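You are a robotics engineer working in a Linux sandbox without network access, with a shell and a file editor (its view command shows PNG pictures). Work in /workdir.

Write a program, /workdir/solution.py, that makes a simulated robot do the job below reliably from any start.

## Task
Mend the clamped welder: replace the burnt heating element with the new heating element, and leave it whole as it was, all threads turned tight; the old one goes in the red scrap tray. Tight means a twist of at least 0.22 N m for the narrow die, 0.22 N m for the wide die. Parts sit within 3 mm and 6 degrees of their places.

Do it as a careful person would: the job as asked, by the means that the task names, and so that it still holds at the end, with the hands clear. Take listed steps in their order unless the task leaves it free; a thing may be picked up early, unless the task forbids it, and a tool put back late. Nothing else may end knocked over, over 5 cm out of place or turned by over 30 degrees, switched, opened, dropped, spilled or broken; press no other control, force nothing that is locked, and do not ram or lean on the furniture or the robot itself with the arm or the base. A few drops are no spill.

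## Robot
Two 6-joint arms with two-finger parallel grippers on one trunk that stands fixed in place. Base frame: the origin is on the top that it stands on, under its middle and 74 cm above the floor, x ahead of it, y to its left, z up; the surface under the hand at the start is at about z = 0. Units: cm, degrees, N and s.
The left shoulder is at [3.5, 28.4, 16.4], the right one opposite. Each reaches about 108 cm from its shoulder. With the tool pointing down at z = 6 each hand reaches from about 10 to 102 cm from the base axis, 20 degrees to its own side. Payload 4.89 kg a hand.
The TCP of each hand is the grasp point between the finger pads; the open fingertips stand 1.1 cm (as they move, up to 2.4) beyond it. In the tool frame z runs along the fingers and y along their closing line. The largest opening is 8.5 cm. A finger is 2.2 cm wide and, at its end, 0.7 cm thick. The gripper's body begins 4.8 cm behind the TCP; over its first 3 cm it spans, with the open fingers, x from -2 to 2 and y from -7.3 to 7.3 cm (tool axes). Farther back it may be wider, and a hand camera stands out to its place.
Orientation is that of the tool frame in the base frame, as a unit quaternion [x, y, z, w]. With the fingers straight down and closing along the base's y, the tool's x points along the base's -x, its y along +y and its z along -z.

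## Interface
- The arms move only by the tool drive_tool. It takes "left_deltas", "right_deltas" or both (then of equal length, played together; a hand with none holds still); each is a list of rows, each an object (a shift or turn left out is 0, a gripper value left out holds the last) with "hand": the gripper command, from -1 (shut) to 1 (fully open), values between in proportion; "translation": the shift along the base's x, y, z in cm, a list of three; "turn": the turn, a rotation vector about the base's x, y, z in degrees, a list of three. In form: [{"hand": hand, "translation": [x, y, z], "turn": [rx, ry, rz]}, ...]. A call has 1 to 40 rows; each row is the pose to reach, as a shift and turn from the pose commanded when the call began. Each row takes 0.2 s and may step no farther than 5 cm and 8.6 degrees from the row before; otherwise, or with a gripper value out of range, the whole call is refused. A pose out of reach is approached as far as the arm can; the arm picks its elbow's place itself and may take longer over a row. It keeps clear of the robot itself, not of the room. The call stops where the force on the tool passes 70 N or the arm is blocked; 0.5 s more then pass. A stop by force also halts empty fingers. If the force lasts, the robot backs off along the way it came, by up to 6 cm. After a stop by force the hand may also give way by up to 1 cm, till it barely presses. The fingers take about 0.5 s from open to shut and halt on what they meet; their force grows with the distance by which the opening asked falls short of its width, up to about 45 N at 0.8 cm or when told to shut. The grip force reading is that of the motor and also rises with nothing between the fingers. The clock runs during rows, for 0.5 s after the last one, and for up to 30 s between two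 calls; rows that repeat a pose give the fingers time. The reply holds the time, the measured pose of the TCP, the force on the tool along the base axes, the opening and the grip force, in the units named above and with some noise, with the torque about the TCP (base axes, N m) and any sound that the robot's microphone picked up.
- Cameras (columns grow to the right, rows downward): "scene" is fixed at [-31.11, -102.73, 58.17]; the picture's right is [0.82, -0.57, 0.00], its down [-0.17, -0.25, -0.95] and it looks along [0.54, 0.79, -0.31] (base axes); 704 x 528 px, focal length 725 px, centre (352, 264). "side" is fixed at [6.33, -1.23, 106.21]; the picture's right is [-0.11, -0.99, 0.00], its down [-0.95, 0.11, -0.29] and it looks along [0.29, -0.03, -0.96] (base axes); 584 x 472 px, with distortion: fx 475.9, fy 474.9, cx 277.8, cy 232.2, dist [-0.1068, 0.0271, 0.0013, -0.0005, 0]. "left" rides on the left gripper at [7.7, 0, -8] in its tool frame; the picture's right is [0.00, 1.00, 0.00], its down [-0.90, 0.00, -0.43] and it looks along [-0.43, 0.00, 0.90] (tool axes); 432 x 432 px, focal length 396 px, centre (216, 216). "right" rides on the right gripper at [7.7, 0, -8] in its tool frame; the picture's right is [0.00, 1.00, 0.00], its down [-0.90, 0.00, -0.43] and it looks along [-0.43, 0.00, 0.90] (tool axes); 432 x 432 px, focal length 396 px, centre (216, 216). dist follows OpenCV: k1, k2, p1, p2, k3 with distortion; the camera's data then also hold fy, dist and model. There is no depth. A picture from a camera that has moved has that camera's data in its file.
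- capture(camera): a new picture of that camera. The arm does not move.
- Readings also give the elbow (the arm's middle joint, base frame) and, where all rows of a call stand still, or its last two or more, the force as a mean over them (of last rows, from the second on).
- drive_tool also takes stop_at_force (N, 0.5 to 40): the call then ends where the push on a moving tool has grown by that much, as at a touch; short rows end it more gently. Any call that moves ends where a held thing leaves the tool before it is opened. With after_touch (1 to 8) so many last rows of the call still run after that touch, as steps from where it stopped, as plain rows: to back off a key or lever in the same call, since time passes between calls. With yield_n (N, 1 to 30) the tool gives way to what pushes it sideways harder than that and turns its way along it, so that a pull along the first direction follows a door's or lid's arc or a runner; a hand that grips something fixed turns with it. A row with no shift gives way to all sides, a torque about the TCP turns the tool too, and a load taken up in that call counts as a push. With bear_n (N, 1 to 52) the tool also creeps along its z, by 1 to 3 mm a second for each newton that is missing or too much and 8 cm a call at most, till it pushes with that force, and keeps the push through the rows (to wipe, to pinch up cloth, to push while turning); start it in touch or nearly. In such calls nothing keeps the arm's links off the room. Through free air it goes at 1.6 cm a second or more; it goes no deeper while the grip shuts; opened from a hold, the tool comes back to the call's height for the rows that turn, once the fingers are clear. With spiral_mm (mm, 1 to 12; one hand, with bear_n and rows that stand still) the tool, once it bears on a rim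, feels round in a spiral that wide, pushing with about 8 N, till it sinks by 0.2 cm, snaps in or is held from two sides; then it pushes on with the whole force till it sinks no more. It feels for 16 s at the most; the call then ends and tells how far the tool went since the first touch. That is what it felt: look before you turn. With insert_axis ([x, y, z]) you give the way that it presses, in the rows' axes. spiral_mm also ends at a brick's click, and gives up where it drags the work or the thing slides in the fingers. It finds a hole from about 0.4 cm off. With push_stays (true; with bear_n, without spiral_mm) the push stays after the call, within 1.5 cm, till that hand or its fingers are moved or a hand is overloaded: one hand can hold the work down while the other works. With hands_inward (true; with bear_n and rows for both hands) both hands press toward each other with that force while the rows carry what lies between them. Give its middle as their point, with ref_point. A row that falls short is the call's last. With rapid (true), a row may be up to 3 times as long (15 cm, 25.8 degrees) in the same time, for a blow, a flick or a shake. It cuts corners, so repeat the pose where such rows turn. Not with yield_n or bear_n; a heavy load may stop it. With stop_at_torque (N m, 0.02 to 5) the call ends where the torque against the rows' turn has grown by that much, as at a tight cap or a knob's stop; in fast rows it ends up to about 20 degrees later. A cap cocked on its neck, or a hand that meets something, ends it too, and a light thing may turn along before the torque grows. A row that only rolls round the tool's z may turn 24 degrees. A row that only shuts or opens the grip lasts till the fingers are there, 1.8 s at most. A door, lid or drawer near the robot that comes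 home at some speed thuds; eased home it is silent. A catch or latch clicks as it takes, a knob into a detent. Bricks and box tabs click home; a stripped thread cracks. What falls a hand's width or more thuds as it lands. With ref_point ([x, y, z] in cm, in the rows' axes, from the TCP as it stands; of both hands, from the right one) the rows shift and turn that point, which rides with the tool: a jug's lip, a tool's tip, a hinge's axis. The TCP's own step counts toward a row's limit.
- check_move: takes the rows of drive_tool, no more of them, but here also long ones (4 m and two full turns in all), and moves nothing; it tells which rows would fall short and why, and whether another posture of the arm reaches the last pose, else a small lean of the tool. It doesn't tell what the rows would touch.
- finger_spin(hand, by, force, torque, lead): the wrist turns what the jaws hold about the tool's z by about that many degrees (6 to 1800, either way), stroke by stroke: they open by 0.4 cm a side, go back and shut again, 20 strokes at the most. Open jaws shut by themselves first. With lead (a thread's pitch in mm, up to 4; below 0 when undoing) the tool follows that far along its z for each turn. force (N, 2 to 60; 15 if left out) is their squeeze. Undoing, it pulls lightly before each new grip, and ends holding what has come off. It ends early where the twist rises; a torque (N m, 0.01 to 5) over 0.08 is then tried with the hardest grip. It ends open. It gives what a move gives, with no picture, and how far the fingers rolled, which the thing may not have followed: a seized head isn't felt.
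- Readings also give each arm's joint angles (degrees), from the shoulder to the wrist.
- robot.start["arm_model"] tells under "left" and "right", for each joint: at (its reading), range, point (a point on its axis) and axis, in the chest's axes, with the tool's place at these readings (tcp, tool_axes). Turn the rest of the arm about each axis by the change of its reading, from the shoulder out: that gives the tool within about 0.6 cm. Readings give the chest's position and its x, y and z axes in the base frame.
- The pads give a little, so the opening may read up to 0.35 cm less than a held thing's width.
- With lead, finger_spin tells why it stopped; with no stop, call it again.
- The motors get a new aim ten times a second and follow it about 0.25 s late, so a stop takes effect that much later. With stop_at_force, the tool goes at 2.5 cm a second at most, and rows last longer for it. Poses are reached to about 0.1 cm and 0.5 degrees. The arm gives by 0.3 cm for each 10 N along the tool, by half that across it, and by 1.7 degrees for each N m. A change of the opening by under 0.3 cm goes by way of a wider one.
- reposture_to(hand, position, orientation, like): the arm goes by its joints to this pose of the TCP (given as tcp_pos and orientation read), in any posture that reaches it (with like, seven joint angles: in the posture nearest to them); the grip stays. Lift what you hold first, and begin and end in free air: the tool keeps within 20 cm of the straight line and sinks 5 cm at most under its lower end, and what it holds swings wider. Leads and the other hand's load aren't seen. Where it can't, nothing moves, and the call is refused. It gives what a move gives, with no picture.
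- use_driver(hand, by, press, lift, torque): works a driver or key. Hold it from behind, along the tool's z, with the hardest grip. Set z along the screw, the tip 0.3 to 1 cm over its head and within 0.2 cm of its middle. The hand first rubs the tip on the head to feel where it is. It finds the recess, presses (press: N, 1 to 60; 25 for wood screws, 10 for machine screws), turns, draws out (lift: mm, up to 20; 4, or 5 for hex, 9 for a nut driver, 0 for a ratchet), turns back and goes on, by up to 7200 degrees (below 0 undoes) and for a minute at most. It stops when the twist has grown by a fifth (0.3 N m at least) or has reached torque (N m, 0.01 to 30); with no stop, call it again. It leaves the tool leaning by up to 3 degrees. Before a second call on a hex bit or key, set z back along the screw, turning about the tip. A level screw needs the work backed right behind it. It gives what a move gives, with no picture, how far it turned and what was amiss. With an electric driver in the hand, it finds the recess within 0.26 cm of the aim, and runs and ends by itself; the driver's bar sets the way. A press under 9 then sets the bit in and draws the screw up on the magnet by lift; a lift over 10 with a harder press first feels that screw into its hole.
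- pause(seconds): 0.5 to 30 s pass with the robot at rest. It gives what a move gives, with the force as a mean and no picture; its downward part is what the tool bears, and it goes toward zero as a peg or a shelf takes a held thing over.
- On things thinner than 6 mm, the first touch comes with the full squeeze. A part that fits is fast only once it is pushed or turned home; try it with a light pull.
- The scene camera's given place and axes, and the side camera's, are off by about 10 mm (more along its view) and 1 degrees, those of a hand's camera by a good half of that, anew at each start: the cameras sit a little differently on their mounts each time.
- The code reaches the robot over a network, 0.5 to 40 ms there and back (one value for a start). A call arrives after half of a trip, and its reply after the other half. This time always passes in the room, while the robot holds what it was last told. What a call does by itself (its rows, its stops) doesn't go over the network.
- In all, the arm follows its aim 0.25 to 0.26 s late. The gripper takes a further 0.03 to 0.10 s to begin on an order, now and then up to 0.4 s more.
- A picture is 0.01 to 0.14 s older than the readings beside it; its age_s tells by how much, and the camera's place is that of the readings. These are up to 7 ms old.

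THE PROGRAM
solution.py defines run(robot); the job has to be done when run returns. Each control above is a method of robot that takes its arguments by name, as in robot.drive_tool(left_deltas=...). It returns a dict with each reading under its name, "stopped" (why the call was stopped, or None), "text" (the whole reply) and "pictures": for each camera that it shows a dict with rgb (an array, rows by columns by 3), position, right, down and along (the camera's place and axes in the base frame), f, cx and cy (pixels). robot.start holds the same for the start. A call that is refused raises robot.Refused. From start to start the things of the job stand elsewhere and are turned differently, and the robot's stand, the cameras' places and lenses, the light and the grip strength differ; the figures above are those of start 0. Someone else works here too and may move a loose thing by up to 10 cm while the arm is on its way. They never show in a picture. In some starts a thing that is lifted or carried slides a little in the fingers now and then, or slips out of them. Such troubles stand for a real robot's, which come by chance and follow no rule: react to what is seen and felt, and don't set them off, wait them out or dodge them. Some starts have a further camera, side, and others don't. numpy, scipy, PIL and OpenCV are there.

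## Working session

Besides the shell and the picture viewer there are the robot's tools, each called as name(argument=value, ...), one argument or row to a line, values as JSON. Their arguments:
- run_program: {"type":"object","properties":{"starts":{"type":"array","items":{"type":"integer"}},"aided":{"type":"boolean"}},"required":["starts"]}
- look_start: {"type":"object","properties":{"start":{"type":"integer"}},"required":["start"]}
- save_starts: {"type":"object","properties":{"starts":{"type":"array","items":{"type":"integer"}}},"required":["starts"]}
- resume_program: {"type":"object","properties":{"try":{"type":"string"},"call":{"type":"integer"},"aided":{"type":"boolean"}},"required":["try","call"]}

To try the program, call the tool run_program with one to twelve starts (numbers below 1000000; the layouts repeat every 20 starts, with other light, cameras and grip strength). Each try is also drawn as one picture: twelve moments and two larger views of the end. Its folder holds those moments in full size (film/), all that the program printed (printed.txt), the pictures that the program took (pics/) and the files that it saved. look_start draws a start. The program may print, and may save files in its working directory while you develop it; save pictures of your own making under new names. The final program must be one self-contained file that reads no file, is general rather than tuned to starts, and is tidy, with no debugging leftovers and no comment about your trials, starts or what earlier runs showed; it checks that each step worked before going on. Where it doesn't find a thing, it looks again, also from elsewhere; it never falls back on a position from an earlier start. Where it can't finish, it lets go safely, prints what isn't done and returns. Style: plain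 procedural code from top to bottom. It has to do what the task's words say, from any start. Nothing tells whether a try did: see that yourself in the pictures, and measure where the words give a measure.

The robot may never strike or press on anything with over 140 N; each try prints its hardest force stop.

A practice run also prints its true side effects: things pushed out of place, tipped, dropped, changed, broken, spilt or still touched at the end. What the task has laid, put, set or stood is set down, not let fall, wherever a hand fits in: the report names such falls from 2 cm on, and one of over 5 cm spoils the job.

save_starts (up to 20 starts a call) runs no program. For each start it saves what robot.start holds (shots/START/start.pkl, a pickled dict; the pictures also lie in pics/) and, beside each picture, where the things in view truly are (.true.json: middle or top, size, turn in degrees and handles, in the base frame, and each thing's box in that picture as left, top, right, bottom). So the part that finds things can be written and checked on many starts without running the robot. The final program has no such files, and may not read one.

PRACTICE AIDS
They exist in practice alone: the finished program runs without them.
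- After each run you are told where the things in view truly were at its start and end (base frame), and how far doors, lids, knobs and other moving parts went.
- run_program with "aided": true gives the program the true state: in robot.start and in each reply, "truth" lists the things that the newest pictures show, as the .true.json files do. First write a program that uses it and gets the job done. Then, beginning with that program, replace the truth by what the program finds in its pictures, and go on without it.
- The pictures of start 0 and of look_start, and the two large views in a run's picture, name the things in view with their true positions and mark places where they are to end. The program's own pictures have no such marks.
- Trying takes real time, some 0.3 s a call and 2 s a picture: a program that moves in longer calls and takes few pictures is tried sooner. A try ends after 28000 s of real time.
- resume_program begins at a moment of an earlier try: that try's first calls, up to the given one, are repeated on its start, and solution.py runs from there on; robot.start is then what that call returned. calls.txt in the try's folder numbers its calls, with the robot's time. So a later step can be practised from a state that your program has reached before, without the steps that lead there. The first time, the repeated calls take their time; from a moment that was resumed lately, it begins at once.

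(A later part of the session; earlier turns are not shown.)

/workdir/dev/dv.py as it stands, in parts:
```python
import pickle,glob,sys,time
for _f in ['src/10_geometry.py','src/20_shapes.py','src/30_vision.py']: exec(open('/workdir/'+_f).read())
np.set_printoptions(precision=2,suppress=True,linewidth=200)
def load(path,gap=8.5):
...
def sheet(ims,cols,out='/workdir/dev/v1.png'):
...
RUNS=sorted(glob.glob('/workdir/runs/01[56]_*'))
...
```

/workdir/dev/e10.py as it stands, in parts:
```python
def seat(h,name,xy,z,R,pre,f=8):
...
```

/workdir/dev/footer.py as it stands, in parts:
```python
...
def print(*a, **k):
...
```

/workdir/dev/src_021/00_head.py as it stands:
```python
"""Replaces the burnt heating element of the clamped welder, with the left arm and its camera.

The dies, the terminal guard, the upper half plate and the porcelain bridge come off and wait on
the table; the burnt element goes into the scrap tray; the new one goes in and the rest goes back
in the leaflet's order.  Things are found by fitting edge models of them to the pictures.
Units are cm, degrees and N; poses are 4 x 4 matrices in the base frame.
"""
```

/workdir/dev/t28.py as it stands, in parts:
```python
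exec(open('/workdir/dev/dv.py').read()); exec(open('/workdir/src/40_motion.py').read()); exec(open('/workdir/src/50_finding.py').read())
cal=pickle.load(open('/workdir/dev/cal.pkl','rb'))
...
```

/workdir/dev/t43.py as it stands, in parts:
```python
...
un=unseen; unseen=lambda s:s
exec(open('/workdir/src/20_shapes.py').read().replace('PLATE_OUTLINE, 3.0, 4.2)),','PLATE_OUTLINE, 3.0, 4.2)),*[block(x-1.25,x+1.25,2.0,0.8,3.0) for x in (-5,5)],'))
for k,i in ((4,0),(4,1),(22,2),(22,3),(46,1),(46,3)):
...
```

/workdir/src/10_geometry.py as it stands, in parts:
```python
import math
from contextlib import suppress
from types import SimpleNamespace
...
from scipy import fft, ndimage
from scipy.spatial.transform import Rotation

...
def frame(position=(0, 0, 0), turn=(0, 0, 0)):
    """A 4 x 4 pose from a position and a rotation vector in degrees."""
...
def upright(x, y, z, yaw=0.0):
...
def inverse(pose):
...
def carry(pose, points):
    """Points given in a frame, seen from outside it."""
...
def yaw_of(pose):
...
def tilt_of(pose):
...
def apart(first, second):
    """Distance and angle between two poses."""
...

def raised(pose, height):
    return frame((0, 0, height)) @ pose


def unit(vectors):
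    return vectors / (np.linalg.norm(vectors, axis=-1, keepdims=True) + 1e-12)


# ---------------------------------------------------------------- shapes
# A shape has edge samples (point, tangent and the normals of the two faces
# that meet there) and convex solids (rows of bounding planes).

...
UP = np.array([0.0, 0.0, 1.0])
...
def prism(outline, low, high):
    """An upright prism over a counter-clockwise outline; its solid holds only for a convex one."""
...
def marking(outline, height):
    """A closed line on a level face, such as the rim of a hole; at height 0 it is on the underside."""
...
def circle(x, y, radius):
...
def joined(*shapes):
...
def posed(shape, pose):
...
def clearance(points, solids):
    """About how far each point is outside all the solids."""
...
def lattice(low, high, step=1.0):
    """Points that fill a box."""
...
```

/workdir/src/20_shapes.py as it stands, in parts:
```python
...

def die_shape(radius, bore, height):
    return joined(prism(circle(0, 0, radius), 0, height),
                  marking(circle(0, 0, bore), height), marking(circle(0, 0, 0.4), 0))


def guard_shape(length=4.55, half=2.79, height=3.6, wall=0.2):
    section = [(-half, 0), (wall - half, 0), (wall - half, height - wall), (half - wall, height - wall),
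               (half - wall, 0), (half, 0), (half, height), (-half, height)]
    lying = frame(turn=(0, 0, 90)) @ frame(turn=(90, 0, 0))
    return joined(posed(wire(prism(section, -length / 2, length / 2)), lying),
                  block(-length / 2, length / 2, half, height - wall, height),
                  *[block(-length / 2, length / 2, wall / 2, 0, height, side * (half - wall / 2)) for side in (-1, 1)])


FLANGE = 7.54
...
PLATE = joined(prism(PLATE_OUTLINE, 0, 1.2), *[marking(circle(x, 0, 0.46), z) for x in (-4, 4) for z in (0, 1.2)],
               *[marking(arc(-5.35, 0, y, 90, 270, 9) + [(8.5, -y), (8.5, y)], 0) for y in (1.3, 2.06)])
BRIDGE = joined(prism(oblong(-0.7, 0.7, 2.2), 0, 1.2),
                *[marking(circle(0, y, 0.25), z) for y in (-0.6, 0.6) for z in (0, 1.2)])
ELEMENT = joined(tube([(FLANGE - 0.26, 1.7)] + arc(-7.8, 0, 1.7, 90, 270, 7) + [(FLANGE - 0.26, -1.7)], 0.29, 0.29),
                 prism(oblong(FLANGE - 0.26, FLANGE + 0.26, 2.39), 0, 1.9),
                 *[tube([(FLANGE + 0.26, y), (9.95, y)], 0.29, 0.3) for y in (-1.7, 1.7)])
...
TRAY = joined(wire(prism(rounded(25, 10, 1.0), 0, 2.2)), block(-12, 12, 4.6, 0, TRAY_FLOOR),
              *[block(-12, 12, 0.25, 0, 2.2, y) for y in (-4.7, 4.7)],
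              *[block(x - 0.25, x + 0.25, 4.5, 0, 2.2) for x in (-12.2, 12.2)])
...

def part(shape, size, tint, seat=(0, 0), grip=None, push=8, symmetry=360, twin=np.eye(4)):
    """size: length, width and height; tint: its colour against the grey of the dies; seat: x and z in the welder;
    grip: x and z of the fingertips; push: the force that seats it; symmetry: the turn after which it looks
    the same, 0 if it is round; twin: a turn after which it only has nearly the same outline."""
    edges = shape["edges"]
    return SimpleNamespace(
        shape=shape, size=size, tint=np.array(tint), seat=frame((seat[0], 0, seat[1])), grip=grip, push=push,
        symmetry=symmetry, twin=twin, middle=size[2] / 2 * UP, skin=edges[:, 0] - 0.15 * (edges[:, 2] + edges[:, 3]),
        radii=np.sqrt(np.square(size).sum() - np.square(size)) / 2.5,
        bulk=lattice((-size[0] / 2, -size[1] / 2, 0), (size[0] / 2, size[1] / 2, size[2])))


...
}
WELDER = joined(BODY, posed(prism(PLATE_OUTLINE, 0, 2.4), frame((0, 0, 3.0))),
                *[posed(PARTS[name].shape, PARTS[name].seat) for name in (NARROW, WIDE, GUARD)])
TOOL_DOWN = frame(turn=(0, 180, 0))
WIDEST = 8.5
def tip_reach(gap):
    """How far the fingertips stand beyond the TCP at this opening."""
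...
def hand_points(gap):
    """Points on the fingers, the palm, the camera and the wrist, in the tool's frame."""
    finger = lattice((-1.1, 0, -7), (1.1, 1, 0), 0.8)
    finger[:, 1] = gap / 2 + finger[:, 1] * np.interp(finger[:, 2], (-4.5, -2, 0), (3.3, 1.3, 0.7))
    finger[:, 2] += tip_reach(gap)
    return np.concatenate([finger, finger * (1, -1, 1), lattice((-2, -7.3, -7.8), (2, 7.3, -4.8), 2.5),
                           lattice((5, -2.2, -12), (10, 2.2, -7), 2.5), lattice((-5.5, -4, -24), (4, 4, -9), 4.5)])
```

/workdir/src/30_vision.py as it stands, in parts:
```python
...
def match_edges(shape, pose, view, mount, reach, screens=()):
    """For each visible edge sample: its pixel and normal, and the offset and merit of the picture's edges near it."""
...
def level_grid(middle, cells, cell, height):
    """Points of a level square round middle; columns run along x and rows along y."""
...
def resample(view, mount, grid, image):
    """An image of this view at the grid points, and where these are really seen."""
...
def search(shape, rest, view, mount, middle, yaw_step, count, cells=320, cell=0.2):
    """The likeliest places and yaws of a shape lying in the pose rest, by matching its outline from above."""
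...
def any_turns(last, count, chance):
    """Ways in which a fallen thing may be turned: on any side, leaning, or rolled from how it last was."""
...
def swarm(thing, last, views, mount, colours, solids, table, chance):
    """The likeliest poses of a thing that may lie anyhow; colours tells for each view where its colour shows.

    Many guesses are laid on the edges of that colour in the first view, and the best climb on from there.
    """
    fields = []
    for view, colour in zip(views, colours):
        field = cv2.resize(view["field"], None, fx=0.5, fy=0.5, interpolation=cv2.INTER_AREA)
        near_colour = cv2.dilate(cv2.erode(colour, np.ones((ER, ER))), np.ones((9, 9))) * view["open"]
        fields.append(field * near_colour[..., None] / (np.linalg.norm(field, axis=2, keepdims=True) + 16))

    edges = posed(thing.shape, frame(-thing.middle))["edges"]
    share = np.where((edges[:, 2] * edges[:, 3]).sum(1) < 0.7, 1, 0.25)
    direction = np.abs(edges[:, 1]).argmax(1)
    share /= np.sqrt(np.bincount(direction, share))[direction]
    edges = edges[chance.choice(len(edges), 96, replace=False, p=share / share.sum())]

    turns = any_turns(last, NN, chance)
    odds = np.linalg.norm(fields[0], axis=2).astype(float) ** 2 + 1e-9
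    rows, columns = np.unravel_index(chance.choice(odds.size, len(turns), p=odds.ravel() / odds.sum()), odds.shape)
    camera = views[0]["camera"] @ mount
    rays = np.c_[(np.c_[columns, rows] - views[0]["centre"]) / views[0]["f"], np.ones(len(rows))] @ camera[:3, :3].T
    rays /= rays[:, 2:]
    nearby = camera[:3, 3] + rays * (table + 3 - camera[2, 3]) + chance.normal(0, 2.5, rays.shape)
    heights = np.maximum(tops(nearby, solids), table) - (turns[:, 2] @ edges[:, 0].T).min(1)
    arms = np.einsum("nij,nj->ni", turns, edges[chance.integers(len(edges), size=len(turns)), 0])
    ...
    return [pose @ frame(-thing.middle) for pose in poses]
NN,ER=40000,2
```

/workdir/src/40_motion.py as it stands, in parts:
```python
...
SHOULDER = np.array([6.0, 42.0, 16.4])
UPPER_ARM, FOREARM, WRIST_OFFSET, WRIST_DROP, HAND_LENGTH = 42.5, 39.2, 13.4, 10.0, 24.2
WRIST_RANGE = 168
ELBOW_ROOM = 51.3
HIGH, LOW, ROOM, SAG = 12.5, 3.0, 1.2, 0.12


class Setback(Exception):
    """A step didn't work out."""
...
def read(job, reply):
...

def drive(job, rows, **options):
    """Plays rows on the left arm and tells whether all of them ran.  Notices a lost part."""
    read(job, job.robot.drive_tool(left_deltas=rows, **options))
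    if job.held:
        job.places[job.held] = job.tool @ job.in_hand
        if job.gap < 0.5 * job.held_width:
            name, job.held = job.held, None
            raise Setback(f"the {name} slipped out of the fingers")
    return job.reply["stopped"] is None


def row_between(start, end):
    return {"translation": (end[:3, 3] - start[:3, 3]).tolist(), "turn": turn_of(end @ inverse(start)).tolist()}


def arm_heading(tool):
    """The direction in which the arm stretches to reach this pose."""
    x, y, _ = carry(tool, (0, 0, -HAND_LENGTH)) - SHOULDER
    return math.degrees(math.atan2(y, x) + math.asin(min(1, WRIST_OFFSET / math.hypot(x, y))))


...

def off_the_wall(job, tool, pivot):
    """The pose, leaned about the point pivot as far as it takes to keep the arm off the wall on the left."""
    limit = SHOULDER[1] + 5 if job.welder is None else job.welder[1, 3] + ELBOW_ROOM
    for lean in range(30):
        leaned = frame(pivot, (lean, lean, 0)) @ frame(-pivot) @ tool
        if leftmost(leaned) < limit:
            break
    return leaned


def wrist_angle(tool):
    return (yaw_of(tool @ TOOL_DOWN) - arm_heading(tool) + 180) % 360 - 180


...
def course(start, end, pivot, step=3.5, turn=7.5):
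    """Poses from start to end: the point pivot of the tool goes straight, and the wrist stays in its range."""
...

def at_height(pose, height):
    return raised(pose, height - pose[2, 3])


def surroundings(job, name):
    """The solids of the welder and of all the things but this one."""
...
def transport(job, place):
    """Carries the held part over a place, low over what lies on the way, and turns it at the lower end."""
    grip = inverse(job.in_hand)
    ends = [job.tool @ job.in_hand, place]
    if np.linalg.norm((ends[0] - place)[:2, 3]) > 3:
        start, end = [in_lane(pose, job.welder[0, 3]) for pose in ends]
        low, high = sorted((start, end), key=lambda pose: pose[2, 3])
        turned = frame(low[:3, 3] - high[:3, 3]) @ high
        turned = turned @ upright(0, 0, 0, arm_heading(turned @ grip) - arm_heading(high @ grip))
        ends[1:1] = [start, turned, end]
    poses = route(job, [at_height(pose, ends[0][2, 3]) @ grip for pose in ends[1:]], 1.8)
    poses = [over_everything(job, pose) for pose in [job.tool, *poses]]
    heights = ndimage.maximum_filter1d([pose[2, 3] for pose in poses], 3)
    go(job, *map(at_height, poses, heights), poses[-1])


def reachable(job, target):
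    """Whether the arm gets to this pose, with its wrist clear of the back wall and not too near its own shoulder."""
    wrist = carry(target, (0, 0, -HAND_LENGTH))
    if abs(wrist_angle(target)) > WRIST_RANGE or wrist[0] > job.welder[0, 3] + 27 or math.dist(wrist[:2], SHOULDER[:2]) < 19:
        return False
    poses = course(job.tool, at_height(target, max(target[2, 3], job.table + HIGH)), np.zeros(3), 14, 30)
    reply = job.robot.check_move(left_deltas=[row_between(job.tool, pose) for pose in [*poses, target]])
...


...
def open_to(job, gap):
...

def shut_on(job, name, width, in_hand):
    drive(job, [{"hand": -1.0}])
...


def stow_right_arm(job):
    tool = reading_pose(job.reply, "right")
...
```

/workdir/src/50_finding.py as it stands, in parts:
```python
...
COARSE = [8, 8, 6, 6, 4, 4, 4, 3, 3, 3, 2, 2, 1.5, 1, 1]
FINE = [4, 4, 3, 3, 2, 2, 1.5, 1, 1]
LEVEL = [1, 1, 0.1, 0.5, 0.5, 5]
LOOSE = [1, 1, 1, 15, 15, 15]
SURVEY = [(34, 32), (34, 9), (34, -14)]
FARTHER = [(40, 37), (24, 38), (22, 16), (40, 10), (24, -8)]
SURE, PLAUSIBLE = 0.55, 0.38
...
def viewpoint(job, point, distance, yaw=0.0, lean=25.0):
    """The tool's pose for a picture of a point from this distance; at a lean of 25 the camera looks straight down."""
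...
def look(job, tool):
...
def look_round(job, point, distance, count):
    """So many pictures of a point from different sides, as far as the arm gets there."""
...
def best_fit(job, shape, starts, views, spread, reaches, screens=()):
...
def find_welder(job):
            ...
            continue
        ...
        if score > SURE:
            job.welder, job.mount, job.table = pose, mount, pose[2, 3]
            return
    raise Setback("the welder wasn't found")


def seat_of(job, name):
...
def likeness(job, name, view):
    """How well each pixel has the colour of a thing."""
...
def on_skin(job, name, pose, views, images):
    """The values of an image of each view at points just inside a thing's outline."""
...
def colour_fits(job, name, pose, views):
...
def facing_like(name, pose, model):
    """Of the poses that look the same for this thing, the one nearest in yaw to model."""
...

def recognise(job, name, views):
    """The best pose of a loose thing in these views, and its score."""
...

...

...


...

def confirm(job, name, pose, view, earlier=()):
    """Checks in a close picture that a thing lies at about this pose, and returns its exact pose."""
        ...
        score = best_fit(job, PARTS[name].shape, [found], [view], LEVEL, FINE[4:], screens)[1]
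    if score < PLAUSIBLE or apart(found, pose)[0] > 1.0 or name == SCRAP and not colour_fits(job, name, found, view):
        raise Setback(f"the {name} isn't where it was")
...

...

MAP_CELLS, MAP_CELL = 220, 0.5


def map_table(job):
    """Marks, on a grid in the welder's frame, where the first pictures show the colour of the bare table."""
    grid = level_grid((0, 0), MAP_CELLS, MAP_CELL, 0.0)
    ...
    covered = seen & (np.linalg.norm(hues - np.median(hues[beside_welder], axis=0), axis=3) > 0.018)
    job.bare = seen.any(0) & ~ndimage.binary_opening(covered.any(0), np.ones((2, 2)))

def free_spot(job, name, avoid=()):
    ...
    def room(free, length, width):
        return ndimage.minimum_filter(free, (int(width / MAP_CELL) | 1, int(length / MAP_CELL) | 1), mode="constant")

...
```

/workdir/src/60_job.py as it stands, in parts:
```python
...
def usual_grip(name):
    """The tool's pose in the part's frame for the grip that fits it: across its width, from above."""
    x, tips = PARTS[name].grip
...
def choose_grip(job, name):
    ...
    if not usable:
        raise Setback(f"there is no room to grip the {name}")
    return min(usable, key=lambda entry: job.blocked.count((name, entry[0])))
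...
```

```bash
cd /workdir; cat > /tmp/m.py <<'E'
exec(open('/workdir/dev/dv.py').read())
d='/workdir/runs/022_start67'
fs=sorted(glob.glob(d+'/pics/*_left.png'))
sheet([cv2.imread(f) for f in fs[1:4]],3)
import glob
for f in sorted(glob.glob('/workdir/shots/*/pics/*side.true.json'))[:0]: print(f)
T={}
for d in RUNS:
    tr={}
    for f in glob.glob(d+'/*.pkl'):
        p=pickle.load(open(f,'rb'))
        for t in p.get('truth') or []:
            if 'centre' in t: tr[t['name']]=t
    w=tr['upper half plate']['centre']; l=tr.get('leaflet'); n=tr.get('new heating element'); s=tr.get('red scrap tray')
    print(int(d[-2:])%20,w[:2],'leaf',l and (l['centre'],l['yaw'],l['tilt'],l['size']),'new',n and (n['centre'],n['yaw'],n['tilt']),'tray',s and (s['centre'][:2],s['yaw']))
E
python3 /tmp/m.py
```

```text
0 [38.2, -3.0] leaf ([63.1, -2.0, 13.3], -90.0, 0, [42.0, 19.3, 26.5]) new ([47.5, -4.2, 0.9], -87.0, 0) tray ([28.7, 21.5], -90.0)
1 [38.2, -3.0] leaf ([62.3, -9.3, 13.3], -89.0, 0, [42.0, 19.3, 26.5]) new ([46.0, 13.9, 1.2], -84.0, 5) tray ([31.2, 19.1], -84.0)
2 [38.2, -3.0] leaf ([61.6, -3.3, 13.3], -90.0, 0, [42.0, 19.3, 26.5]) new ([44.0, 18.2, 1.8], -95.0, 23) tray ([28.7, 21.5], -90.0)
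3 [38.2, 2.0] leaf ([57.2, -3.8, 13.3], -92.0, 0, [42.0, 19.3, 26.5]) new ([43.1, 31.1, 2.1], 84.0, 16) tray ([28.7, 26.5], -90.0)
4 [38.2, -3.0] leaf ([61.3, -0.7, 13.3], -91.0, 0, [42.0, 19.3, 26.5]) new ([42.6, 16.8, 1.9], 68.0, 20) tray ([28.7, 21.5], -90.0)
5 [38.2, 7.0] leaf ([58.2, -3.0, 13.3], -88.0, 0, [42.0, 19.3, 26.5]) new ([45.5, 32.1, 1.8], -72.0, 12) tray ([28.7, 31.5], -90.0)
6 [33.2, 7.0] leaf ([58.1, 8.0, 13.3], -90.0, 0, [42.0, 19.3, 26.5]) new ([41.9, 20.6, 1.7], 109.0, 24) tray ([23.7, 31.5], -90.0)
7 [28.2, -3.0] leaf ([46.9, -4.8, 13.3], -91.0, 0, [42.0, 19.3, 26.5]) new ([39.3, 25.8, 1.8], -179.0, 7) tray ([18.7, 21.5], -90.0)
8 [33.2, 2.0] leaf ([50.8, -7.2, 13.3], -87.0, 0, [42.0, 19.3, 26.5]) new ([35.7, 26.7, 2.5], -90.0, 0) tray ([23.7, 26.5], -90.0)
9 [33.2, -3.0] leaf ([58.1, -2.0, 13.3], -90.0, 0, [42.0, 19.3, 26.5]) new ([40.7, 22.8, 1.8], -115.0, 6) tray ([23.7, 21.5], -90.0)
10 [38.2, 2.0] leaf ([62.4, 3.7, 13.3], -90.0, 0, [42.0, 19.3, 26.5]) new ([43.9, 27.1, 2.0], -64.0, 6) tray ([28.7, 26.5], -90.0)
11 [38.2, -3.0] leaf ([60.1, -9.1, 13.3], -82.0, 0, [42.0, 19.3, 26.5]) new ([45.0, 28.5, 1.7], -143.0, 18) tray ([28.7, 21.5], -90.0)
12 [38.2, -3.0] leaf ([61.9, 5.2, 13.3], -93.0, 0, [42.0, 19.3, 26.5]) new ([43.6, 21.9, 2.5], 72.0, 19) tray ([28.7, 21.5], -90.0)
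13 [38.2, 7.0] leaf ([62.3, 5.8, 13.3], -91.0, 0, [42.0, 19.3, 26.5]) new ([46.8, 21.7, 0.9], -97.0, 0) tray ([28.7, 31.5], -90.0)
14 [38.2, -3.0] leaf ([59.9, 2.9, 13.3], -95.0, 0, [42.0, 19.3, 26.5]) new ([42.1, 13.8, 2.0], -103.0, 20) tray ([28.7, 21.5], -90.0)
15 [38.2, -3.0] leaf ([62.5, -9.1, 13.3], -89.0, 0, [42.0, 19.3, 26.5]) new ([45.5, 12.1, 1.3], -99.0, 9) tray ([28.7, 21.5], -90.0)
16 [38.2, 2.0] leaf ([63.1, 3.0, 13.3], -90.0, 0, [42.0, 19.3, 26.5]) new ([47.5, 30.8, 0.9], 87.0, 0) tray ([28.7, 26.5], -90.0)
17 [38.2, 2.0] leaf ([62.3, 4.3, 13.3], -90.0, 0, [42.0, 19.3, 26.5]) new ([43.9, 27.1, 2.4], 70.0, 18) tray ([28.7, 26.5], -90.0)
18 [38.2, -3.0] leaf ([57.0, 1.6, 13.3], -88.0, 0, [42.0, 19.3, 26.5]) new ([40.7, 21.7, 2.5], -90.0, 0) tray ([28.7, 21.5], -90.0)
19 [38.2, -3.0] leaf ([58.1, -4.6, 13.3], -90.0, 0, [42.0, 19.3, 26.5]) new ([44.6, 31.1, 1.7], -115.0, 18) tray ([28.7, 21.5], -90.0)
```

View /workdir/dev/v1.png

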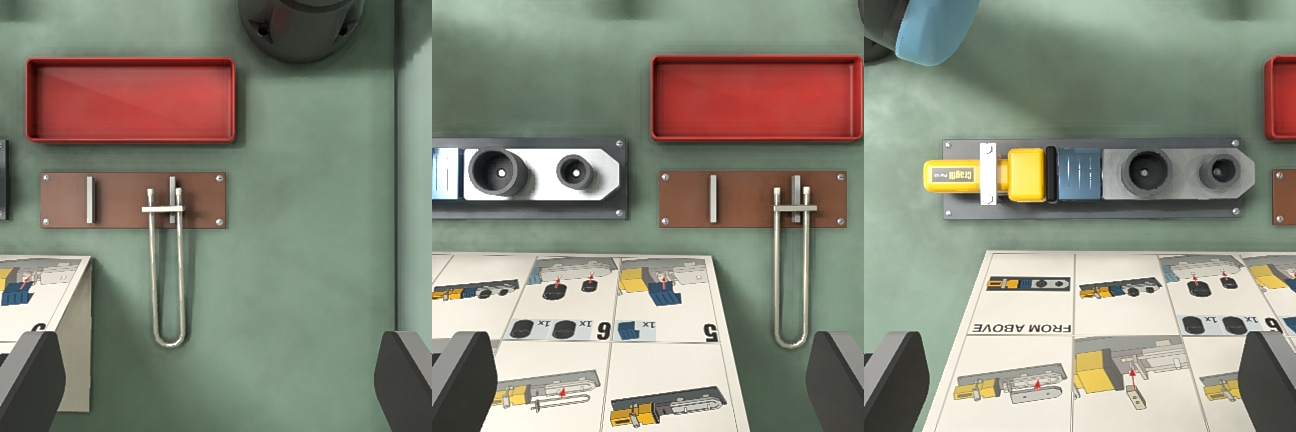

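```bash
cd /workdir; cat runs/02[012]_*/log.txt | grep "{'hand': -1.0}" | sed 's/.* g \([-0-9.]*\) \([0-9.]*\) j.*/\1/' | awk '{printf "%.1f\n",$1}' | sort -n | uniq -c | tr '\n' ';'; echo; grep -h -B3 "slipped" runs/02[01]_*/log.txt | grep -v "PRINT\|RAISED\|fit" | cut -c1-210 | head -24; grep -h GRIP runs/02[012]_*/log.txt | cut -c13-60 | sed 's/\[.*//' | sort | uniq -c
```

```text
     66 0.0;      3 3.3;    114 3.4;     65 3.5;     24 4.4;     80 4.8;     70 4.9;     62 5.0;     48 5.6;
 143  257.7 FEEL wide die False [38.18  3.03  9.51] y128.9 t0.3 seat [-0.02  0.02  4.09]
 144  262.6   . 22 {'translation': [0.01, -0.01, 0.12], 'turn': [0.2, -0.16, -153.24]} {} [38.23, 3.03, 12.71] F [-0.3, 0.2, -0.7] T [-0.02, 0.01, 0.0] g 4.85 38.8 j 10.6 
 145  266.3   . 19 {'translation': [-21.53, -0.02, -5.61], 'turn': [-0.07, -0.05, -65.68]} {} [21.77, 3.2, 12.76] F [-0.3, -0.7, 0.3] T [0.0, 0.03, 0.0] g 0.0 33.2 j -40.7 stopped in row 16 (left hand): the hel
--
 149  256.9   . 5 {'translation': [0.0, 0.0, 2.0]} {'stop_at_force': 35} [28.15, -7.09, 12.61] F [-0.3, -0.3, 2.0] T [-0.01, -0.03, 0.0] g 3.81 0.7 j 164.1 
 149  256.9 FEEL wide die False [28.17 -7.1   9.51] y112.7 t0.4 seat [ 0.11 -0.    4.1 ]
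 150  257.6   . 22 {'translation': [0.02, -0.0, 0.11], 'turn': [0.38, -0.01, -152.02]} {} [28.13, -7.07, 12.53] F [-0.1, 0.1, -0.3] T [-0.01, 0.01, 0.02] g 0.02 32.1 j 164.1 stopped in row 1 (left hand): the he
--
 332  540.0   . 10 {'translation': [-0.35, -3.14, 4.62], 'turn': [24.92, 0.33, -0.33]} {} [23.16, 35.57, 26.54] F [-0.5, 0.2, -0.6] T [-0.04, 0.04, -0.03] g 4.79 37.0 j -79.4 
 333  540.8   . 1 {'translation': [0, 0, 0]} {} [23.15, 35.57, 26.54] F [0.5, 0.0, -1.5] T [-0.06, -0.02, 0.02] g 4.79 37.2 j -79.4 
 335  543.5   . 11 {'translation': [0.07, 9.38, -4.59], 'turn': [-24.83, -0.33, 0.26]} {} [23.37, 44.99, 24.21] F [-0.2, -0.1, 0.0] T [0.01, 0.01, 0.01] g 0.02 29.0 j -149.3 stopped in row 11 (left hand): the h
--
  87  150.6   . 5 {'translation': [0.0, 0.0, 2.0]} {'stop_at_force': 35} [38.31, 5.98, 12.54] F [-0.2, 0.2, -0.1] T [0.02, 0.02, -0.01] g 3.05 3.0 j 163.8 
  87  150.6 FEEL narrow die False [38.31  5.97  9.45] y131.8 t0.1 seat [0.1  0.07 4.05]
  88  151.7   . 22 {'translation': [-0.0, -0.01, 0.16], 'turn': [-0.02, -0.11, -155.33]} {} [38.24, 6.04, 12.68] F [0.3, 0.0, -0.5] T [0.0, -0.01, -0.02] g 0.0 23.0 j 159.1 stopped in row 3 (left hand): the hel
     20 GRIP burnt heating element usual 
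      2 GRIP narrow die usual 
      2 GRIP new heating element usual 
      2 GRIP porcelain bridge usual 
      2 GRIP terminal guard usual 
      2 GRIP upper half plate usual 
      3 GRIP wide die usual 
```

```bash
cd /workdir; cp -r src dev/src_022b; python3 - <<'E'
import re
def sub(path, old, new, count=1):
    s=open(path).read(); assert s.count(old)>=1, (path, old); open(path,'w').write(s.replace(old,new,count))

# ---- geometry
sub('src/10_geometry.py','''def raised(pose, height):
    return frame((0, 0, height)) @ pose
''','''def raised(pose, height):
    return frame((0, 0, height)) @ pose


def at_height(pose, height):
    return raised(pose, height - pose[2, 3])


def backed_off(tool, distance):
    return tool @ frame((0, 0, -distance))
''')

# ---- shapes
s=open('src/20_shapes.py').read()
a=s.index('def part('); b=s.index('WELDER = joined')
s=s[:a]+'''def pinch(axis, width, *middles):
    """Pairs of opposite faces that the fingers can close on: a frame between them whose y is the axis, and the width."""
    turn = {"x": (0, 0, 90), "y": (0, 0, 0), "z": (90, 0, 0)}[axis]
    return [(frame(middle, turn), width) for middle in middles]


def part(shape, size, tint, seat=(0, 0), grip=None, pinches=(), push=8, symmetry=360, twin=np.eye(4)):
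    """size: length, width and height; tint: its colour against the grey of the dies; seat: x and z in the welder;
    grip: x and z of the fingertips; push: the force that seats it; symmetry: the turn after which it looks
    the same, 0 if it is round; twin: a turn after which it only has nearly the same outline."""
    edges, size = shape["edges"], np.array(size)
    return SimpleNamespace(
        shape=shape, size=size, tint=np.array(tint), seat=frame((seat[0], 0, seat[1])), grip=grip, pinches=pinches,
        push=push, symmetry=symmetry, twin=twin, middle=size[2] / 2 * UP,
        skin=edges[:, 0] - 0.15 * (edges[:, 2] + edges[:, 3]), radii=np.sqrt(size @ size - size ** 2) / 2.5,
        bulk=lattice(size * (-0.5, -0.5, 0), size * (0.5, 0.5, 1)))


def flipped(height):
    return frame((0, 0, height), (180, 0, 0))


def die(width, bore, height, tint, x, tips):
    shape = joined(prism(circle(0, 0, width / 2), 0, height),
                   marking(circle(0, 0, bore / 2), height), marking(circle(0, 0, 0.4), 0))
    pinches = pinch("y", width, (0, 0, height / 2)) + pinch("z", height, (0.3 * width, 0, height / 2))
    return part(shape, (width, width, height), tint, (x, 5.4), (0, tips), pinches, symmetry=0, twin=flipped(height))


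def element(tint):
    pinches = (pinch("y", 4.78, (FLANGE, 0, 0.95)) + pinch("y", 3.98, *[(x, 0, 0.29) for x in (-4, 1, 5)])
               + pinch("x", 0.52, *[(FLANGE, y, 1.3) for y in (-1.5, 0, 1.5)]))
    return part(ELEMENT, (19.8, 4.78, 1.9), tint, (2.39, 3.8), (FLANGE + 0.1, 0.4), pinches, twin=flipped(0.58))


NARROW, WIDE, GUARD, UPPER = "narrow die", "wide die", "terminal guard", "upper half plate"
PORCELAIN, BURNT, NEW, SCRAP = "porcelain bridge", "burnt heating element", "new heating element", "scrap tray"
PARTS = {
    NARROW: die(3.5, 2.5, 2.88, (0, 0, 0.1), -4, 0.8),
    WIDE: die(5.0, 4.12, 3.54, (0, 0, 0), 4, 1.0),
    GUARD: part(guard_shape(), (4.55, 5.58, 3.6), (-0.17, 0.06, 0.15), (11.1, 2.65), (0, 1.4),
                pinch("y", 5.58, (0, 0, 1.8)) + pinch("x", 4.55, (0, 0, 3.3), (0, -2.4, 2), (0, 2.4, 2)),
                push=14, symmetry=180),
    UPPER: part(PLATE, (17, 5.6, 1.2), (0.01, -0.02, 0.6), (0, 4.2), (0, 0.2),
                pinch("y", 5.6, *[(x, 0, 0.6) for x in (-5.5, -3, 0, 3, 6.5)])
                + pinch("z", 1.2, *[(x, y, 0.6) for x in (-5.5, 0, 6.5) for y in (-1.9, 1.9)]), twin=flipped(1.2)),
    PORCELAIN: part(BRIDGE, (1.4, 4.4, 1.2), (0.04, -0.04, 0.8), (11.2, 4.5), (0.4, 0.2),
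                    pinch("y", 4.4, (0, 0, 0.6)) + pinch("x", 1.4, *[(0, y, 0.6) for y in (-1.4, 0, 1.4)])
                    + pinch("z", 1.2, *[(0, y, 0.6) for y in (-1.4, 0, 1.4)]),
                    symmetry=180, twin=frame((-0.6, 0, 0.6), (0, 90, 0))),
    BURNT: element((0.14, -0.07, -0.7)),
    NEW: element((0.04, -0.08, 0.65)),
    SCRAP: part(TRAY, (25, 10, 2.2), (0.95, -0.09, -0.35), symmetry=180),
}
'''+s[b:]
a=s.index('def die_shape'); b=s.index('def guard_shape'); s=s[:a]+s[b:]
s=s.replace('lattice((-1.1, 0, -7), (1.1, 1, 0), 0.8)','lattice((-1.1, 0, -7), (1.1, 1, 0), 0.55)')
open('src/20_shapes.py','w').write(s)

# ---- vision
sub('src/30_vision.py','np.ones((ER, ER))','np.ones((2, 2))')
sub('src/30_vision.py','any_turns(last, NN, chance)','any_turns(last, 40000, chance)')
sub('src/30_vision.py','NN,ER=40000,2\n','')

# ---- motion
s=open('src/40_motion.py').read()
a=s.index('def drive('); b=s.index('def row_between')
s=s[:a]+'''def drive(job, rows, **options):
    """Plays rows on the left arm and tells whether all of them ran.  Notices a part that is lost or has turned."""
    read(job, job.robot.drive_tool(left_deltas=rows, **options))
    if job.held:
        name = job.held
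        job.places[name] = job.tool @ job.in_hand
        if abs(job.gap - job.held_width) > 0.3:
            read(job, job.robot.drive_tool(left_deltas=[{"hand": -1.0}]))
            job.held_width = job.gap
            if job.gap > EMPTY:
                raise Setback(f"the {name} has turned in the fingers")
            job.held = None
            raise Setback(f"the {name} slipped out of the fingers")
    return job.reply["stopped"] is None


'''+s[b:]
a=s.index('def arm_heading('); b=s.index('def off_the_wall')
s=s[:a]+'''def wrist_of(tool):
    return carry(tool, (0, 0, -HAND_LENGTH))


def arm_heading(tool):
    """The direction in which the arm stretches to reach this pose."""
    x, y, _ = wrist_of(tool) - SHOULDER
    return math.degrees(math.atan2(y, x) + math.asin(min(1, WRIST_OFFSET / math.hypot(x, y))))


def wrist_axis(tool):
    """The direction of the short link from the end of the forearm to the wrist."""
    return unit(np.cross(tool[:3, 2], upright(0, 0, 0, arm_heading(tool))[:3, 1]))


def forearm_end(tool):
    return wrist_of(tool) - WRIST_DROP * wrist_axis(tool)


def leftmost(tool):
    """How far to the left the elbow or the wrist stands at this pose."""
    out = upright(0, 0, 0, arm_heading(tool))[:3, 0]
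    end = forearm_end(tool) - SHOULDER
    span = math.hypot(end @ out, end[2])
    bend = math.acos(np.clip((UPPER_ARM ** 2 + span ** 2 - FOREARM ** 2) / (2 * UPPER_ARM * span), -1, 1))
    elbow = UPPER_ARM * math.cos(math.atan2(end[2], end @ out) + bend)
    return SHOULDER[1] + max(elbow * out[1], (end @ out) * out[1] - 2)


'''+s[b:]
s=s.replace('''    return (yaw_of(tool @ TOOL_DOWN) - arm_heading(tool) + 180) % 360 - 180
''','''    x, y, _ = -wrist_axis(tool) @ tool[:3, :3]
    return math.degrees(math.atan2(y, x))
''')
s=s.replace('''def at_height(pose, height):
    return raised(pose, height - pose[2, 3])


''','')
s=s.replace('HIGH, LOW, ROOM, SAG = 12.5, 3.0, 1.2, 0.12\n','HIGH, LOW, ROOM, SAG = 12.5, 3.0, 1.2, 0.12\nEMPTY = 0.2\n')
s=s.replace('''        turned = frame(low[:3, 3] - high[:3, 3]) @ high
        turned = turned @ upright(0, 0, 0, arm_heading(turned @ grip) - arm_heading(high @ grip))
        ends[1:1] = [start, turned, end]
''','''        swing = arm_heading(frame(low[:3, 3] - high[:3, 3]) @ high @ grip) - arm_heading(high @ grip)
        ends[1:1] = [start, upright(*low[:3, 3], swing) @ frame(-high[:3, 3]) @ high, end]
''')
a=s.index('def reachable('); b=s.index('    poses = course(job.tool, at_height(target')
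s=s[:a]+'''def arm_has_room(job, tool):
    """Whether at this pose the wrist is in its range and clear of the table, the leaflet, the walls and the shoulder."""
    x, y, z = wrist_of(tool)
    return (abs(wrist_angle(tool)) < WRIST_RANGE and min(z, forearm_end(tool)[2]) > job.table + 15
            and x - job.welder[0, 3] < min(27, 0.75 * (z - job.table)) and math.dist((x, y), SHOULDER[:2]) > 19)


def reachable(job, target):
    if not arm_has_room(job, target):
        return False
'''+s[b:]
a=s.index('def shut_on('); b=s.index('def stow_right_arm')
s=s[:a]+'''def shut_on(job, name, width, in_hand, tolerance=0.4):
    opening = job.gap
    drive(job, [{"hand": -1.0}])
    if job.gap < EMPTY or abs(job.gap - width) > tolerance:
        open_to(job, opening)
        raise Setback(f"the fingers didn't close on the {name}")
    job.held, job.held_width, job.in_hand = name, job.gap, in_hand


'''+s[b:]
open('src/40_motion.py','w').write(s)
E
cat > src/55_gripping.py <<'E'


# ---------------------------------------------------------------- choosing grips and places

MAP_CELLS, MAP_CELL = 220, 0.5
STEEPEST = math.cos(math.radians(58))


def usual_grip(name):
    """The tool's pose in the part's frame for the grip that fits it: across its width, from above."""
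    x, tips = PARTS[name].grip
    return frame((x, 0, tips + tip_reach(PARTS[name].size[1]))) @ TOOL_DOWN


def hold(name, pose, grip, width, up=UP, usual=False, skew=0.0):
    """A way to take a part that lies at pose: the tool in the part's frame, the width between the fingers,
    the direction of the part that is to point up when it is laid down, and how far askew the fingers meet it."""
    opening = min(WIDEST, width + 1.25 + abs(skew) / 25)
    return SimpleNamespace(name=name, pose=pose, grip=grip, width=width, up=up, usual=usual, skew=skew, opening=opening)


def usual_hold(name, pose, rise=0.0):
    return hold(name, pose, raised(usual_grip(name), rise), PARTS[name].size[1], usual=True)


def same_looking(name, pose):
    """The poses in which a part looks as it does in this one, the least turned first."""
    if PARTS[name].symmetry:
        return [pose @ upright(0, 0, 0, turn) for turn in range(0, 360, PARTS[name].symmetry)]
    if 10 < tilt_of(pose) < 170:
        pose = pose @ upright(0, 0, 0, math.degrees(math.atan2(pose[2, 1], pose[2, 0])))
    return [pose @ upright(0, 0, 0, turn) for turn in sorted(range(-180, 180, 20), key=abs)]


def approaches():
    """Poses of the fingertips in the frame of a pinch, how far askew they meet it, and what speaks against each."""
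    pitch, flip, skew, aside, depth = np.array(list(product(
        range(0, 360, 5), (0, 180), (0, -12, 12, -24, 24), (-0.8, -0.4, 0, 0.4, 0.8), (0.15, 0.5, 0.9, 1.4)))).T
    poses = np.tile(np.eye(4), (len(pitch), 1, 1))
    poses[:, :3, :3] = Rotation.from_euler("YZX", np.c_[pitch, flip, skew], degrees=True).as_matrix()
    poses[:, :3, 3] = aside[:, None] * poses[:, :3, 0] + depth[:, None] * poses[:, :3, 2]
    return poses, skew, 0.15 * np.abs(skew) + np.abs(aside) + 1.5 * np.abs(depth - 0.9)


def lowest(points, directions):
    """The least height of the points for each of many directions that may be up."""
    return (directions @ points[ConvexHull(points).vertices].T).min(1)


def layings(name, grips, hand):
    """For each grip, the best way to lay the part down: what speaks against it, and the direction to point up.

    Upright is best.  A part that can't get there in one go is laid on a side, and righted with the next grip.
    """
    thing, ups, costs = PARTS[name], [], []
    for face, tilt in product([*np.eye(3), *-np.eye(3)], (0, 0.3, 0.7, 1.2)):
        height = np.abs(face) @ thing.size
        if height > 2 * thing.size.min():
            continue
        up = unit(face - tilt * grips[:, :3, 2])
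        up_for_tool = np.einsum("ni,nij->nj", up, grips[:, :3, :3])
        level = (up * grips[:, :3, 3]).sum(1)
        floor = np.minimum(lowest(thing.bulk, up), level + lowest(hand, up_for_tool))
        drop = up @ thing.middle - floor - height / 2
        settles = np.linalg.norm((up - np.outer(up @ face, face)) / thing.size, axis=1) < 0.5 * (up @ face) / height
        clear = level + lowest(hand[hand[:, 2] < -2], up_for_tool) > floor + 1.8
        rank = 1 - (abs(face[2]) if name == PORCELAIN else face[2]) + 0.3 * abs(face[1])
        cost = 12 * rank + 3 * drop + 4 * (1 + up_for_tool[:, 2])
        costs.append(np.where(settles & clear & (-up_for_tool[:, 2] > STEEPEST), cost, np.inf))
        ups.append(up)
    return np.min(costs, axis=0), np.array(ups)[np.argmin(costs, axis=0), np.arange(len(grips))]


def holds(job, name):
    """All ways to take a loose part, with what speaks against each, in that order."""
    thing, poses = PARTS[name], same_looking(name, job.places[name])
    if tilt_of(poses[0]) < 30:
        for (number, pose), rise in product(enumerate(poses), (0, 0.25, 0.5)):
            yield 0.05 * number + 4 * rise - 10, usual_hold(name, pose, rise)
    tips, skews, faults = approaches()
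    found = []
    for pose, (middle, width) in product(poses[:1] if thing.symmetry else poses, thing.pinches):
        hand = hand_points(width + 1.25)
        grips = middle @ tips @ frame((0, 0, -tip_reach(width)))
        tools = pose @ grips
        free = (-tools[:, 2, 2] > STEEPEST) & (tools[:, 2, 3] + lowest(hand, tools[:, 2, :3]) > job.table)
        costs, ups = layings(name, grips[free], hand)
        costs += faults[free] + 4 * (1 + tools[free, 2, 2]) + 0.2 * np.linalg.norm(middle[:3, 3] - thing.middle)
        found += zip(costs, repeat(pose), grips[free], repeat(width), ups, skews[free])
    for cost, pose, grip, width, up, skew in sorted(found, key=lambda entry: entry[0]):
        if cost < math.inf:
            yield cost, hold(name, pose, grip, width, up, skew=skew)


def room_round(job, points, solids):
    return min(points[:, 2].min() - job.table, clearance(points, solids).min())


def choose_hold(job, name):
    """The best way to take a loose part that has room, is in reach and isn't like one that has failed."""
    solids = surroundings(job, name)
    with_itself = solids + posed(PARTS[name].shape, job.places[name])["solids"]
    usable = []
    for cost, option in holds(job, name):
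        if usable and cost > usable[0][0]:
            best = usable.pop(0)[1]
            if reachable(job, best.pose @ best.grip):
                return best
        tool = option.pose @ option.grip
        if not arm_has_room(job, tool):
            continue
        room = room_round(job, carry(tool, hand_points(option.opening)), with_itself)
        if room > 0.08 and room_round(job, carry(tool, hand_points(option.width)), solids) > 0.08:
            failures = sum(np.less(apart(tool, failed), (1.5, 25)).all() for failed in job.failed)
            usable.append((cost + 6 * max(0, 0.4 - room) + 14 * failures, option))
            usable.sort(key=lambda entry: entry[0])
    if not usable:
        raise Setback(f"there is no room to grip the {name}")
    return usable[0][1]


def rests(held):
    """The poses in which a part may be laid down on a point of the table, its length along x first."""
    across = np.eye(3)[0 if abs(held.up[1]) > 0.9 else 1]
    ahead = unit(np.cross(across, held.up))
    rest = np.eye(4)
    rest[:3, :3] = ahead, np.cross(held.up, ahead), held.up
    rest = rest @ frame(-PARTS[held.name].middle)
    points = np.r_[PARTS[held.name].bulk, carry(held.grip, hand_points(held.width))]
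    rest = raised(rest, -carry(rest, points)[:, 2].min())
    return [upright(0, 0, 0, yaw) @ rest for yaw in ([0] if held.usual else [0, 180, 90, -90])]


def can_lay(job, held, place):
    tool = place @ held.grip
    room = clearance(carry(tool, hand_points(held.opening)), surroundings(job, held.name)).min()
    return room > 0.5 and reachable(job, tool) and reachable(job, raised(tool, 10))


def map_table(job):
    """Marks, on a grid in the welder's frame, where the first pictures show the colour of the bare table."""
    grid = level_grid((0, 0), MAP_CELLS, MAP_CELL, 0.0)
    layers = [resample(view, job.mount, carry(job.welder, grid), cv2.blur(view["rgb"], (5, 5))) for view in job.survey]
    colours, seen = map(np.array, zip(*layers))
    hues = colours / (colours.sum(3, keepdims=True) + 10.0)
    beside_welder = seen & (np.abs(grid[..., 1]) > 6) & (np.abs(grid[..., 1]) < 13)
    covered = seen & (np.linalg.norm(hues - np.median(hues[beside_welder], axis=0), axis=3) > 0.018)
    job.bare = seen.any(0) & ~ndimage.binary_opening(covered.any(0), np.ones((2, 2)))


def free_spot(job, held, avoid=()):
    """A pose for a part on the bare table, near its seat and with room for the hand round it."""
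    grid = level_grid((0, 0), MAP_CELLS, MAP_CELL, 0.0)
    points = carry(job.welder, grid)
    empty = job.bare & ~((np.abs(grid[..., 0] - 10.5) < 19.5) & (np.abs(grid[..., 1]) < 5))
    for name, pose in [*job.places.items(), *job.spots.items(), *[(None, pose) for pose in avoid]]:
        if name != held.name:
            outline = carry(inverse(job.welder) @ pose, PARTS[name or held.name].bulk)[:, :2] / MAP_CELL + MAP_CELLS // 2
            empty &= cv2.fillConvexPoly(np.ones(empty.shape, np.uint8), cv2.convexHull(np.int32(outline.round())), 0) > 0

    def room(length, width):
        return ndimage.minimum_filter(empty, (int(width / MAP_CELL) | 1, int(length / MAP_CELL) | 1), mode="constant")

    options = []
    for number, rest in enumerate(rests(held)):
        length, width, _ = np.ptp(carry(rest, PARTS[held.name].bulk), axis=0)
        costs = np.linalg.norm(grid - PARTS[held.name].seat[:3, 3] + (0, 12, 0), axis=2) + 8 * number
        costs += 12 * ~room(length + 5, width + 8) + 12 * ~room(length + 14, width + 8) * (not held.usual)
        fits = room(length + 2.5, width + 5.5) & (points[..., 0] > 15) & (points[..., 1] > -24) & (grid[..., 0] > -45)
        options += zip(costs[fits], grid[fits], repeat(number), repeat(rest))
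    tried = []
    for _, spot, number, rest in sorted(options, key=lambda entry: entry[0]):
        if all(math.dist((*spot, 9 * number), other) > 2.5 for other in tried):
            tried.append((*spot, 9 * number))
            if can_lay(job, held, job.welder @ frame(spot) @ rest):
                return job.welder @ frame(spot) @ rest
    raise Setback(f"there is no room for the {held.name} on the table")
E
sed -i 's/^from contextlib import suppress/from contextlib import suppress\nfrom itertools import product, repeat/; s/^from scipy.spatial.transform/from scipy.spatial import ConvexHull\nfrom scipy.spatial.transform/' src/00_head.py
python3 - <<'E'
s=open('/workdir/src/50_finding.py').read()
a=s.index('\n\nMAP_CELLS'); s=s[:a]
s=s.replace('''            job.welder, job.mount, job.table = pose, mount, pose[2, 3]
''','''            job.welder, job.mount, job.table = pose, mount, pose[2, 3]
            tints = on_skin(job, WIDE, seat_of(job, WIDE), views, [view["tints"] for view in views])
            job.grey = np.median(tints, axis=0)
''')
a=s.index('def recognise('); b=s.index('def confirm(')
s=s[:a]+'''def outline_guesses(job, name, views, middle):
    """Poses at which a thing may lie flat round the point middle, or nearly flat, judged by its outline."""
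    thing, view = PARTS[name], views[0]
    rests, variants = [np.eye(4)], [(0, 0)]
    if thing.shape is ELEMENT:
        rests, variants = [frame((0, 0, 0.7))], [(-0.7, 0), (0.7, 0), (0, 15), (0, -15)]
    elif name in (NARROW, WIDE, GUARD):
        rests.append(frame((-thing.size[2] / 2, 0, thing.size[0] / 2), (0, 90, 0)))
    guesses = []
    for rest in rests:
        for place in search(thing.shape, raised(rest, job.table), view, job.mount, middle, 3 if thing.size[0] > 10 else 6, 4):
            ray = view["camera"][:3, 3] - place[:3, 3]
            starts = [frame(ray * rise / ray[2]) @ place @ frame(turn=(tilt, 0, 0)) for rise, tilt in variants]
            spread = LEVEL if name == SCRAP else [2, 2, 2, 15, 10, 10]
            guesses.append(best_fit(job, thing.shape, starts, views, spread, COARSE, surroundings(job, name))[0])
    return guesses


def rate(job, name, start, views):
    """A thing's pose fitted from a start, its score, and the evidence for it, which grows with all that shows of it."""
    thing, solids = PARTS[name], surroundings(job, name)
    pose, score = best_fit(job, thing.shape, [start], views, LEVEL if name == SCRAP else LOOSE, FINE, solids)
    points = carry(pose, thing.shape["edges"][:, 0])
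    sunk = points[:, 2].min() < job.table - (0.5 if len(views) > 1 else 2)
    inside = clearance(points, solids).min() < -0.6 or clearance(carry(pose, [thing.middle]), solids)[0] < -0.4
    if sunk or inside and len(views) > 1 and name != SCRAP or not colour_fits(job, name, pose, views):
        return SimpleNamespace(pose=pose, score=0.0, evidence=-math.inf)
    merits = np.concatenate([match_edges(thing.shape, pose, view, job.mount, 1, solids)[4] for view in views])
    return SimpleNamespace(pose=pose, score=score, evidence=(merits - 0.45).sum())


def best_rated(job, name, starts, views):
    return max((rate(job, name, start, views) for start in starts), key=lambda found: found.evidence)


def spot(job, name, view):
    """Where a single picture from high up shows a thing most likely."""
    return best_rated(job, name, outline_guesses(job, name, [view], view["camera"][:2, 3]), [view])


def recognise(job, name, views, last):
    """Where pictures from several sides show a thing that was last seen at this pose and may lie anyhow by now."""
    thing = PARTS[name]
    starts = [last, *outline_guesses(job, name, views, last[:2, 3])]
    if name == SCRAP:
        return best_rated(job, name, starts, views)
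    colours = [likeness(job, name, view) for view in views]
    starts += [seat_of(job, name), *swarm(thing, last, views, job.mount, colours, surroundings(job, name), job.table, job.chance)]
    twists = [frame(thing.middle, sign * 35 * axis / thing.radii) @ frame(-thing.middle)
              for axis in np.eye(3) for sign in (-1, 1)]
    for _ in range(3):
        best = best_rated(job, name, starts, views)
        starts = [best.pose @ change for change in (np.eye(4), thing.twin, *twists)]
    return best


def locate(job, name):
    """Finds a loose thing: first where it last was, then from high over the rest of the table."""
    found = []

    def look_at(guess):
        for _ in range(3):
            views = look_round(job, (*guess[:2, 3], job.table + 2), 34, 4)
            if len(views) < 2:
                return
            best = recognise(job, name, views, guess)
            found.append((best, views))
            if best.score < PLAUSIBLE or math.dist(best.pose[:2, 3], guess[:2, 3]) < (12 if best.score > SURE else 5):
                return
            guess = best.pose

    open_to(job, WIDEST)
    if name in job.places:
        look_at(job.places[name])
    for x, y in SURVEY + FARTHER:
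        if any(best.score > SURE for best, _ in found):
            break
        seen = spot(job, name, look(job, viewpoint(job, (x, y, job.table), 50)))
        if seen.score > PLAUSIBLE and seen.pose[0, 3] < job.welder[0, 3] + 25:
            look_at(seen.pose)
    found = [entry for entry in found if entry[0].score > PLAUSIBLE]
    if not found:
        raise Setback(f"the {name} wasn't found")
    best, job.views[name] = max(found, key=lambda entry: entry[0].evidence)
    job.places[name] = facing_like(name, best.pose, job.places.get(name, job.welder))


def note_from_survey(job, name):
    """Notes where a thing lies if the first pictures show it."""
    seen = max((spot(job, name, view) for view in job.survey), key=lambda found: found.evidence)
    if seen.score > PLAUSIBLE:
        job.places[name] = facing_like(name, seen.pose, job.welder)


'''+s[b:]
s=s.replace("colour_fits(job, name, found, view)","colour_fits(job, name, found, [view])")
open('/workdir/src/50_finding.py','w').write(s)
E
tail -22 src/50_finding.py
```

```text
    found, score = best_fit(job, PARTS[name].shape, starts, [view, *earlier], spread, COARSE, screens)
    if earlier:
        score = best_fit(job, PARTS[name].shape, [found], [view], LEVEL, FINE[4:], screens)[1]
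    if score < PLAUSIBLE or apart(found, pose)[0] > 1.0 or name == SCRAP and not colour_fits(job, name, found, [view]):
        raise Setback(f"the {name} isn't where it was")
    return facing_like(name, found, pose)


def measure_in_hand(job):
    """Measures how the held part sits in the fingers, where it can slide and swing between the pads."""
    name, expected = job.held, job.tool @ job.in_hand
    view = snap(job)
    pose, score = best_fit(job, PARTS[name].shape, [expected], [view], [0.3, 0.2, 0.02, 0.3, 0.5, 0.3], COARSE)
    starts = [job.tool @ frame((x, 0, z), (0, swing, 0)) @ job.in_hand
              for x, z, swing in [(-0.4, 0, 0), (0.4, 0, 0), (0, -0.4, 0), (0, 0.4, 0), (0, 0.8, 0),
                                  (0, 0, -6), (0, 0, 6), (0, 0, -14), (0, 0, 14)]]
    slid, slid_score = best_fit(job, PARTS[name].shape, starts, [view], [0.5, 0.2, 0.5, 0.3, 3, 0.3], [12, 12] + COARSE)
    if slid_score > score + 0.06:
        pose, score = slid, slid_score
    if score < 0.3:
        raise Setback(f"the {name} has shifted in the fingers")
    job.in_hand = inverse(job.tool) @ facing_like(name, pose, expected)
```

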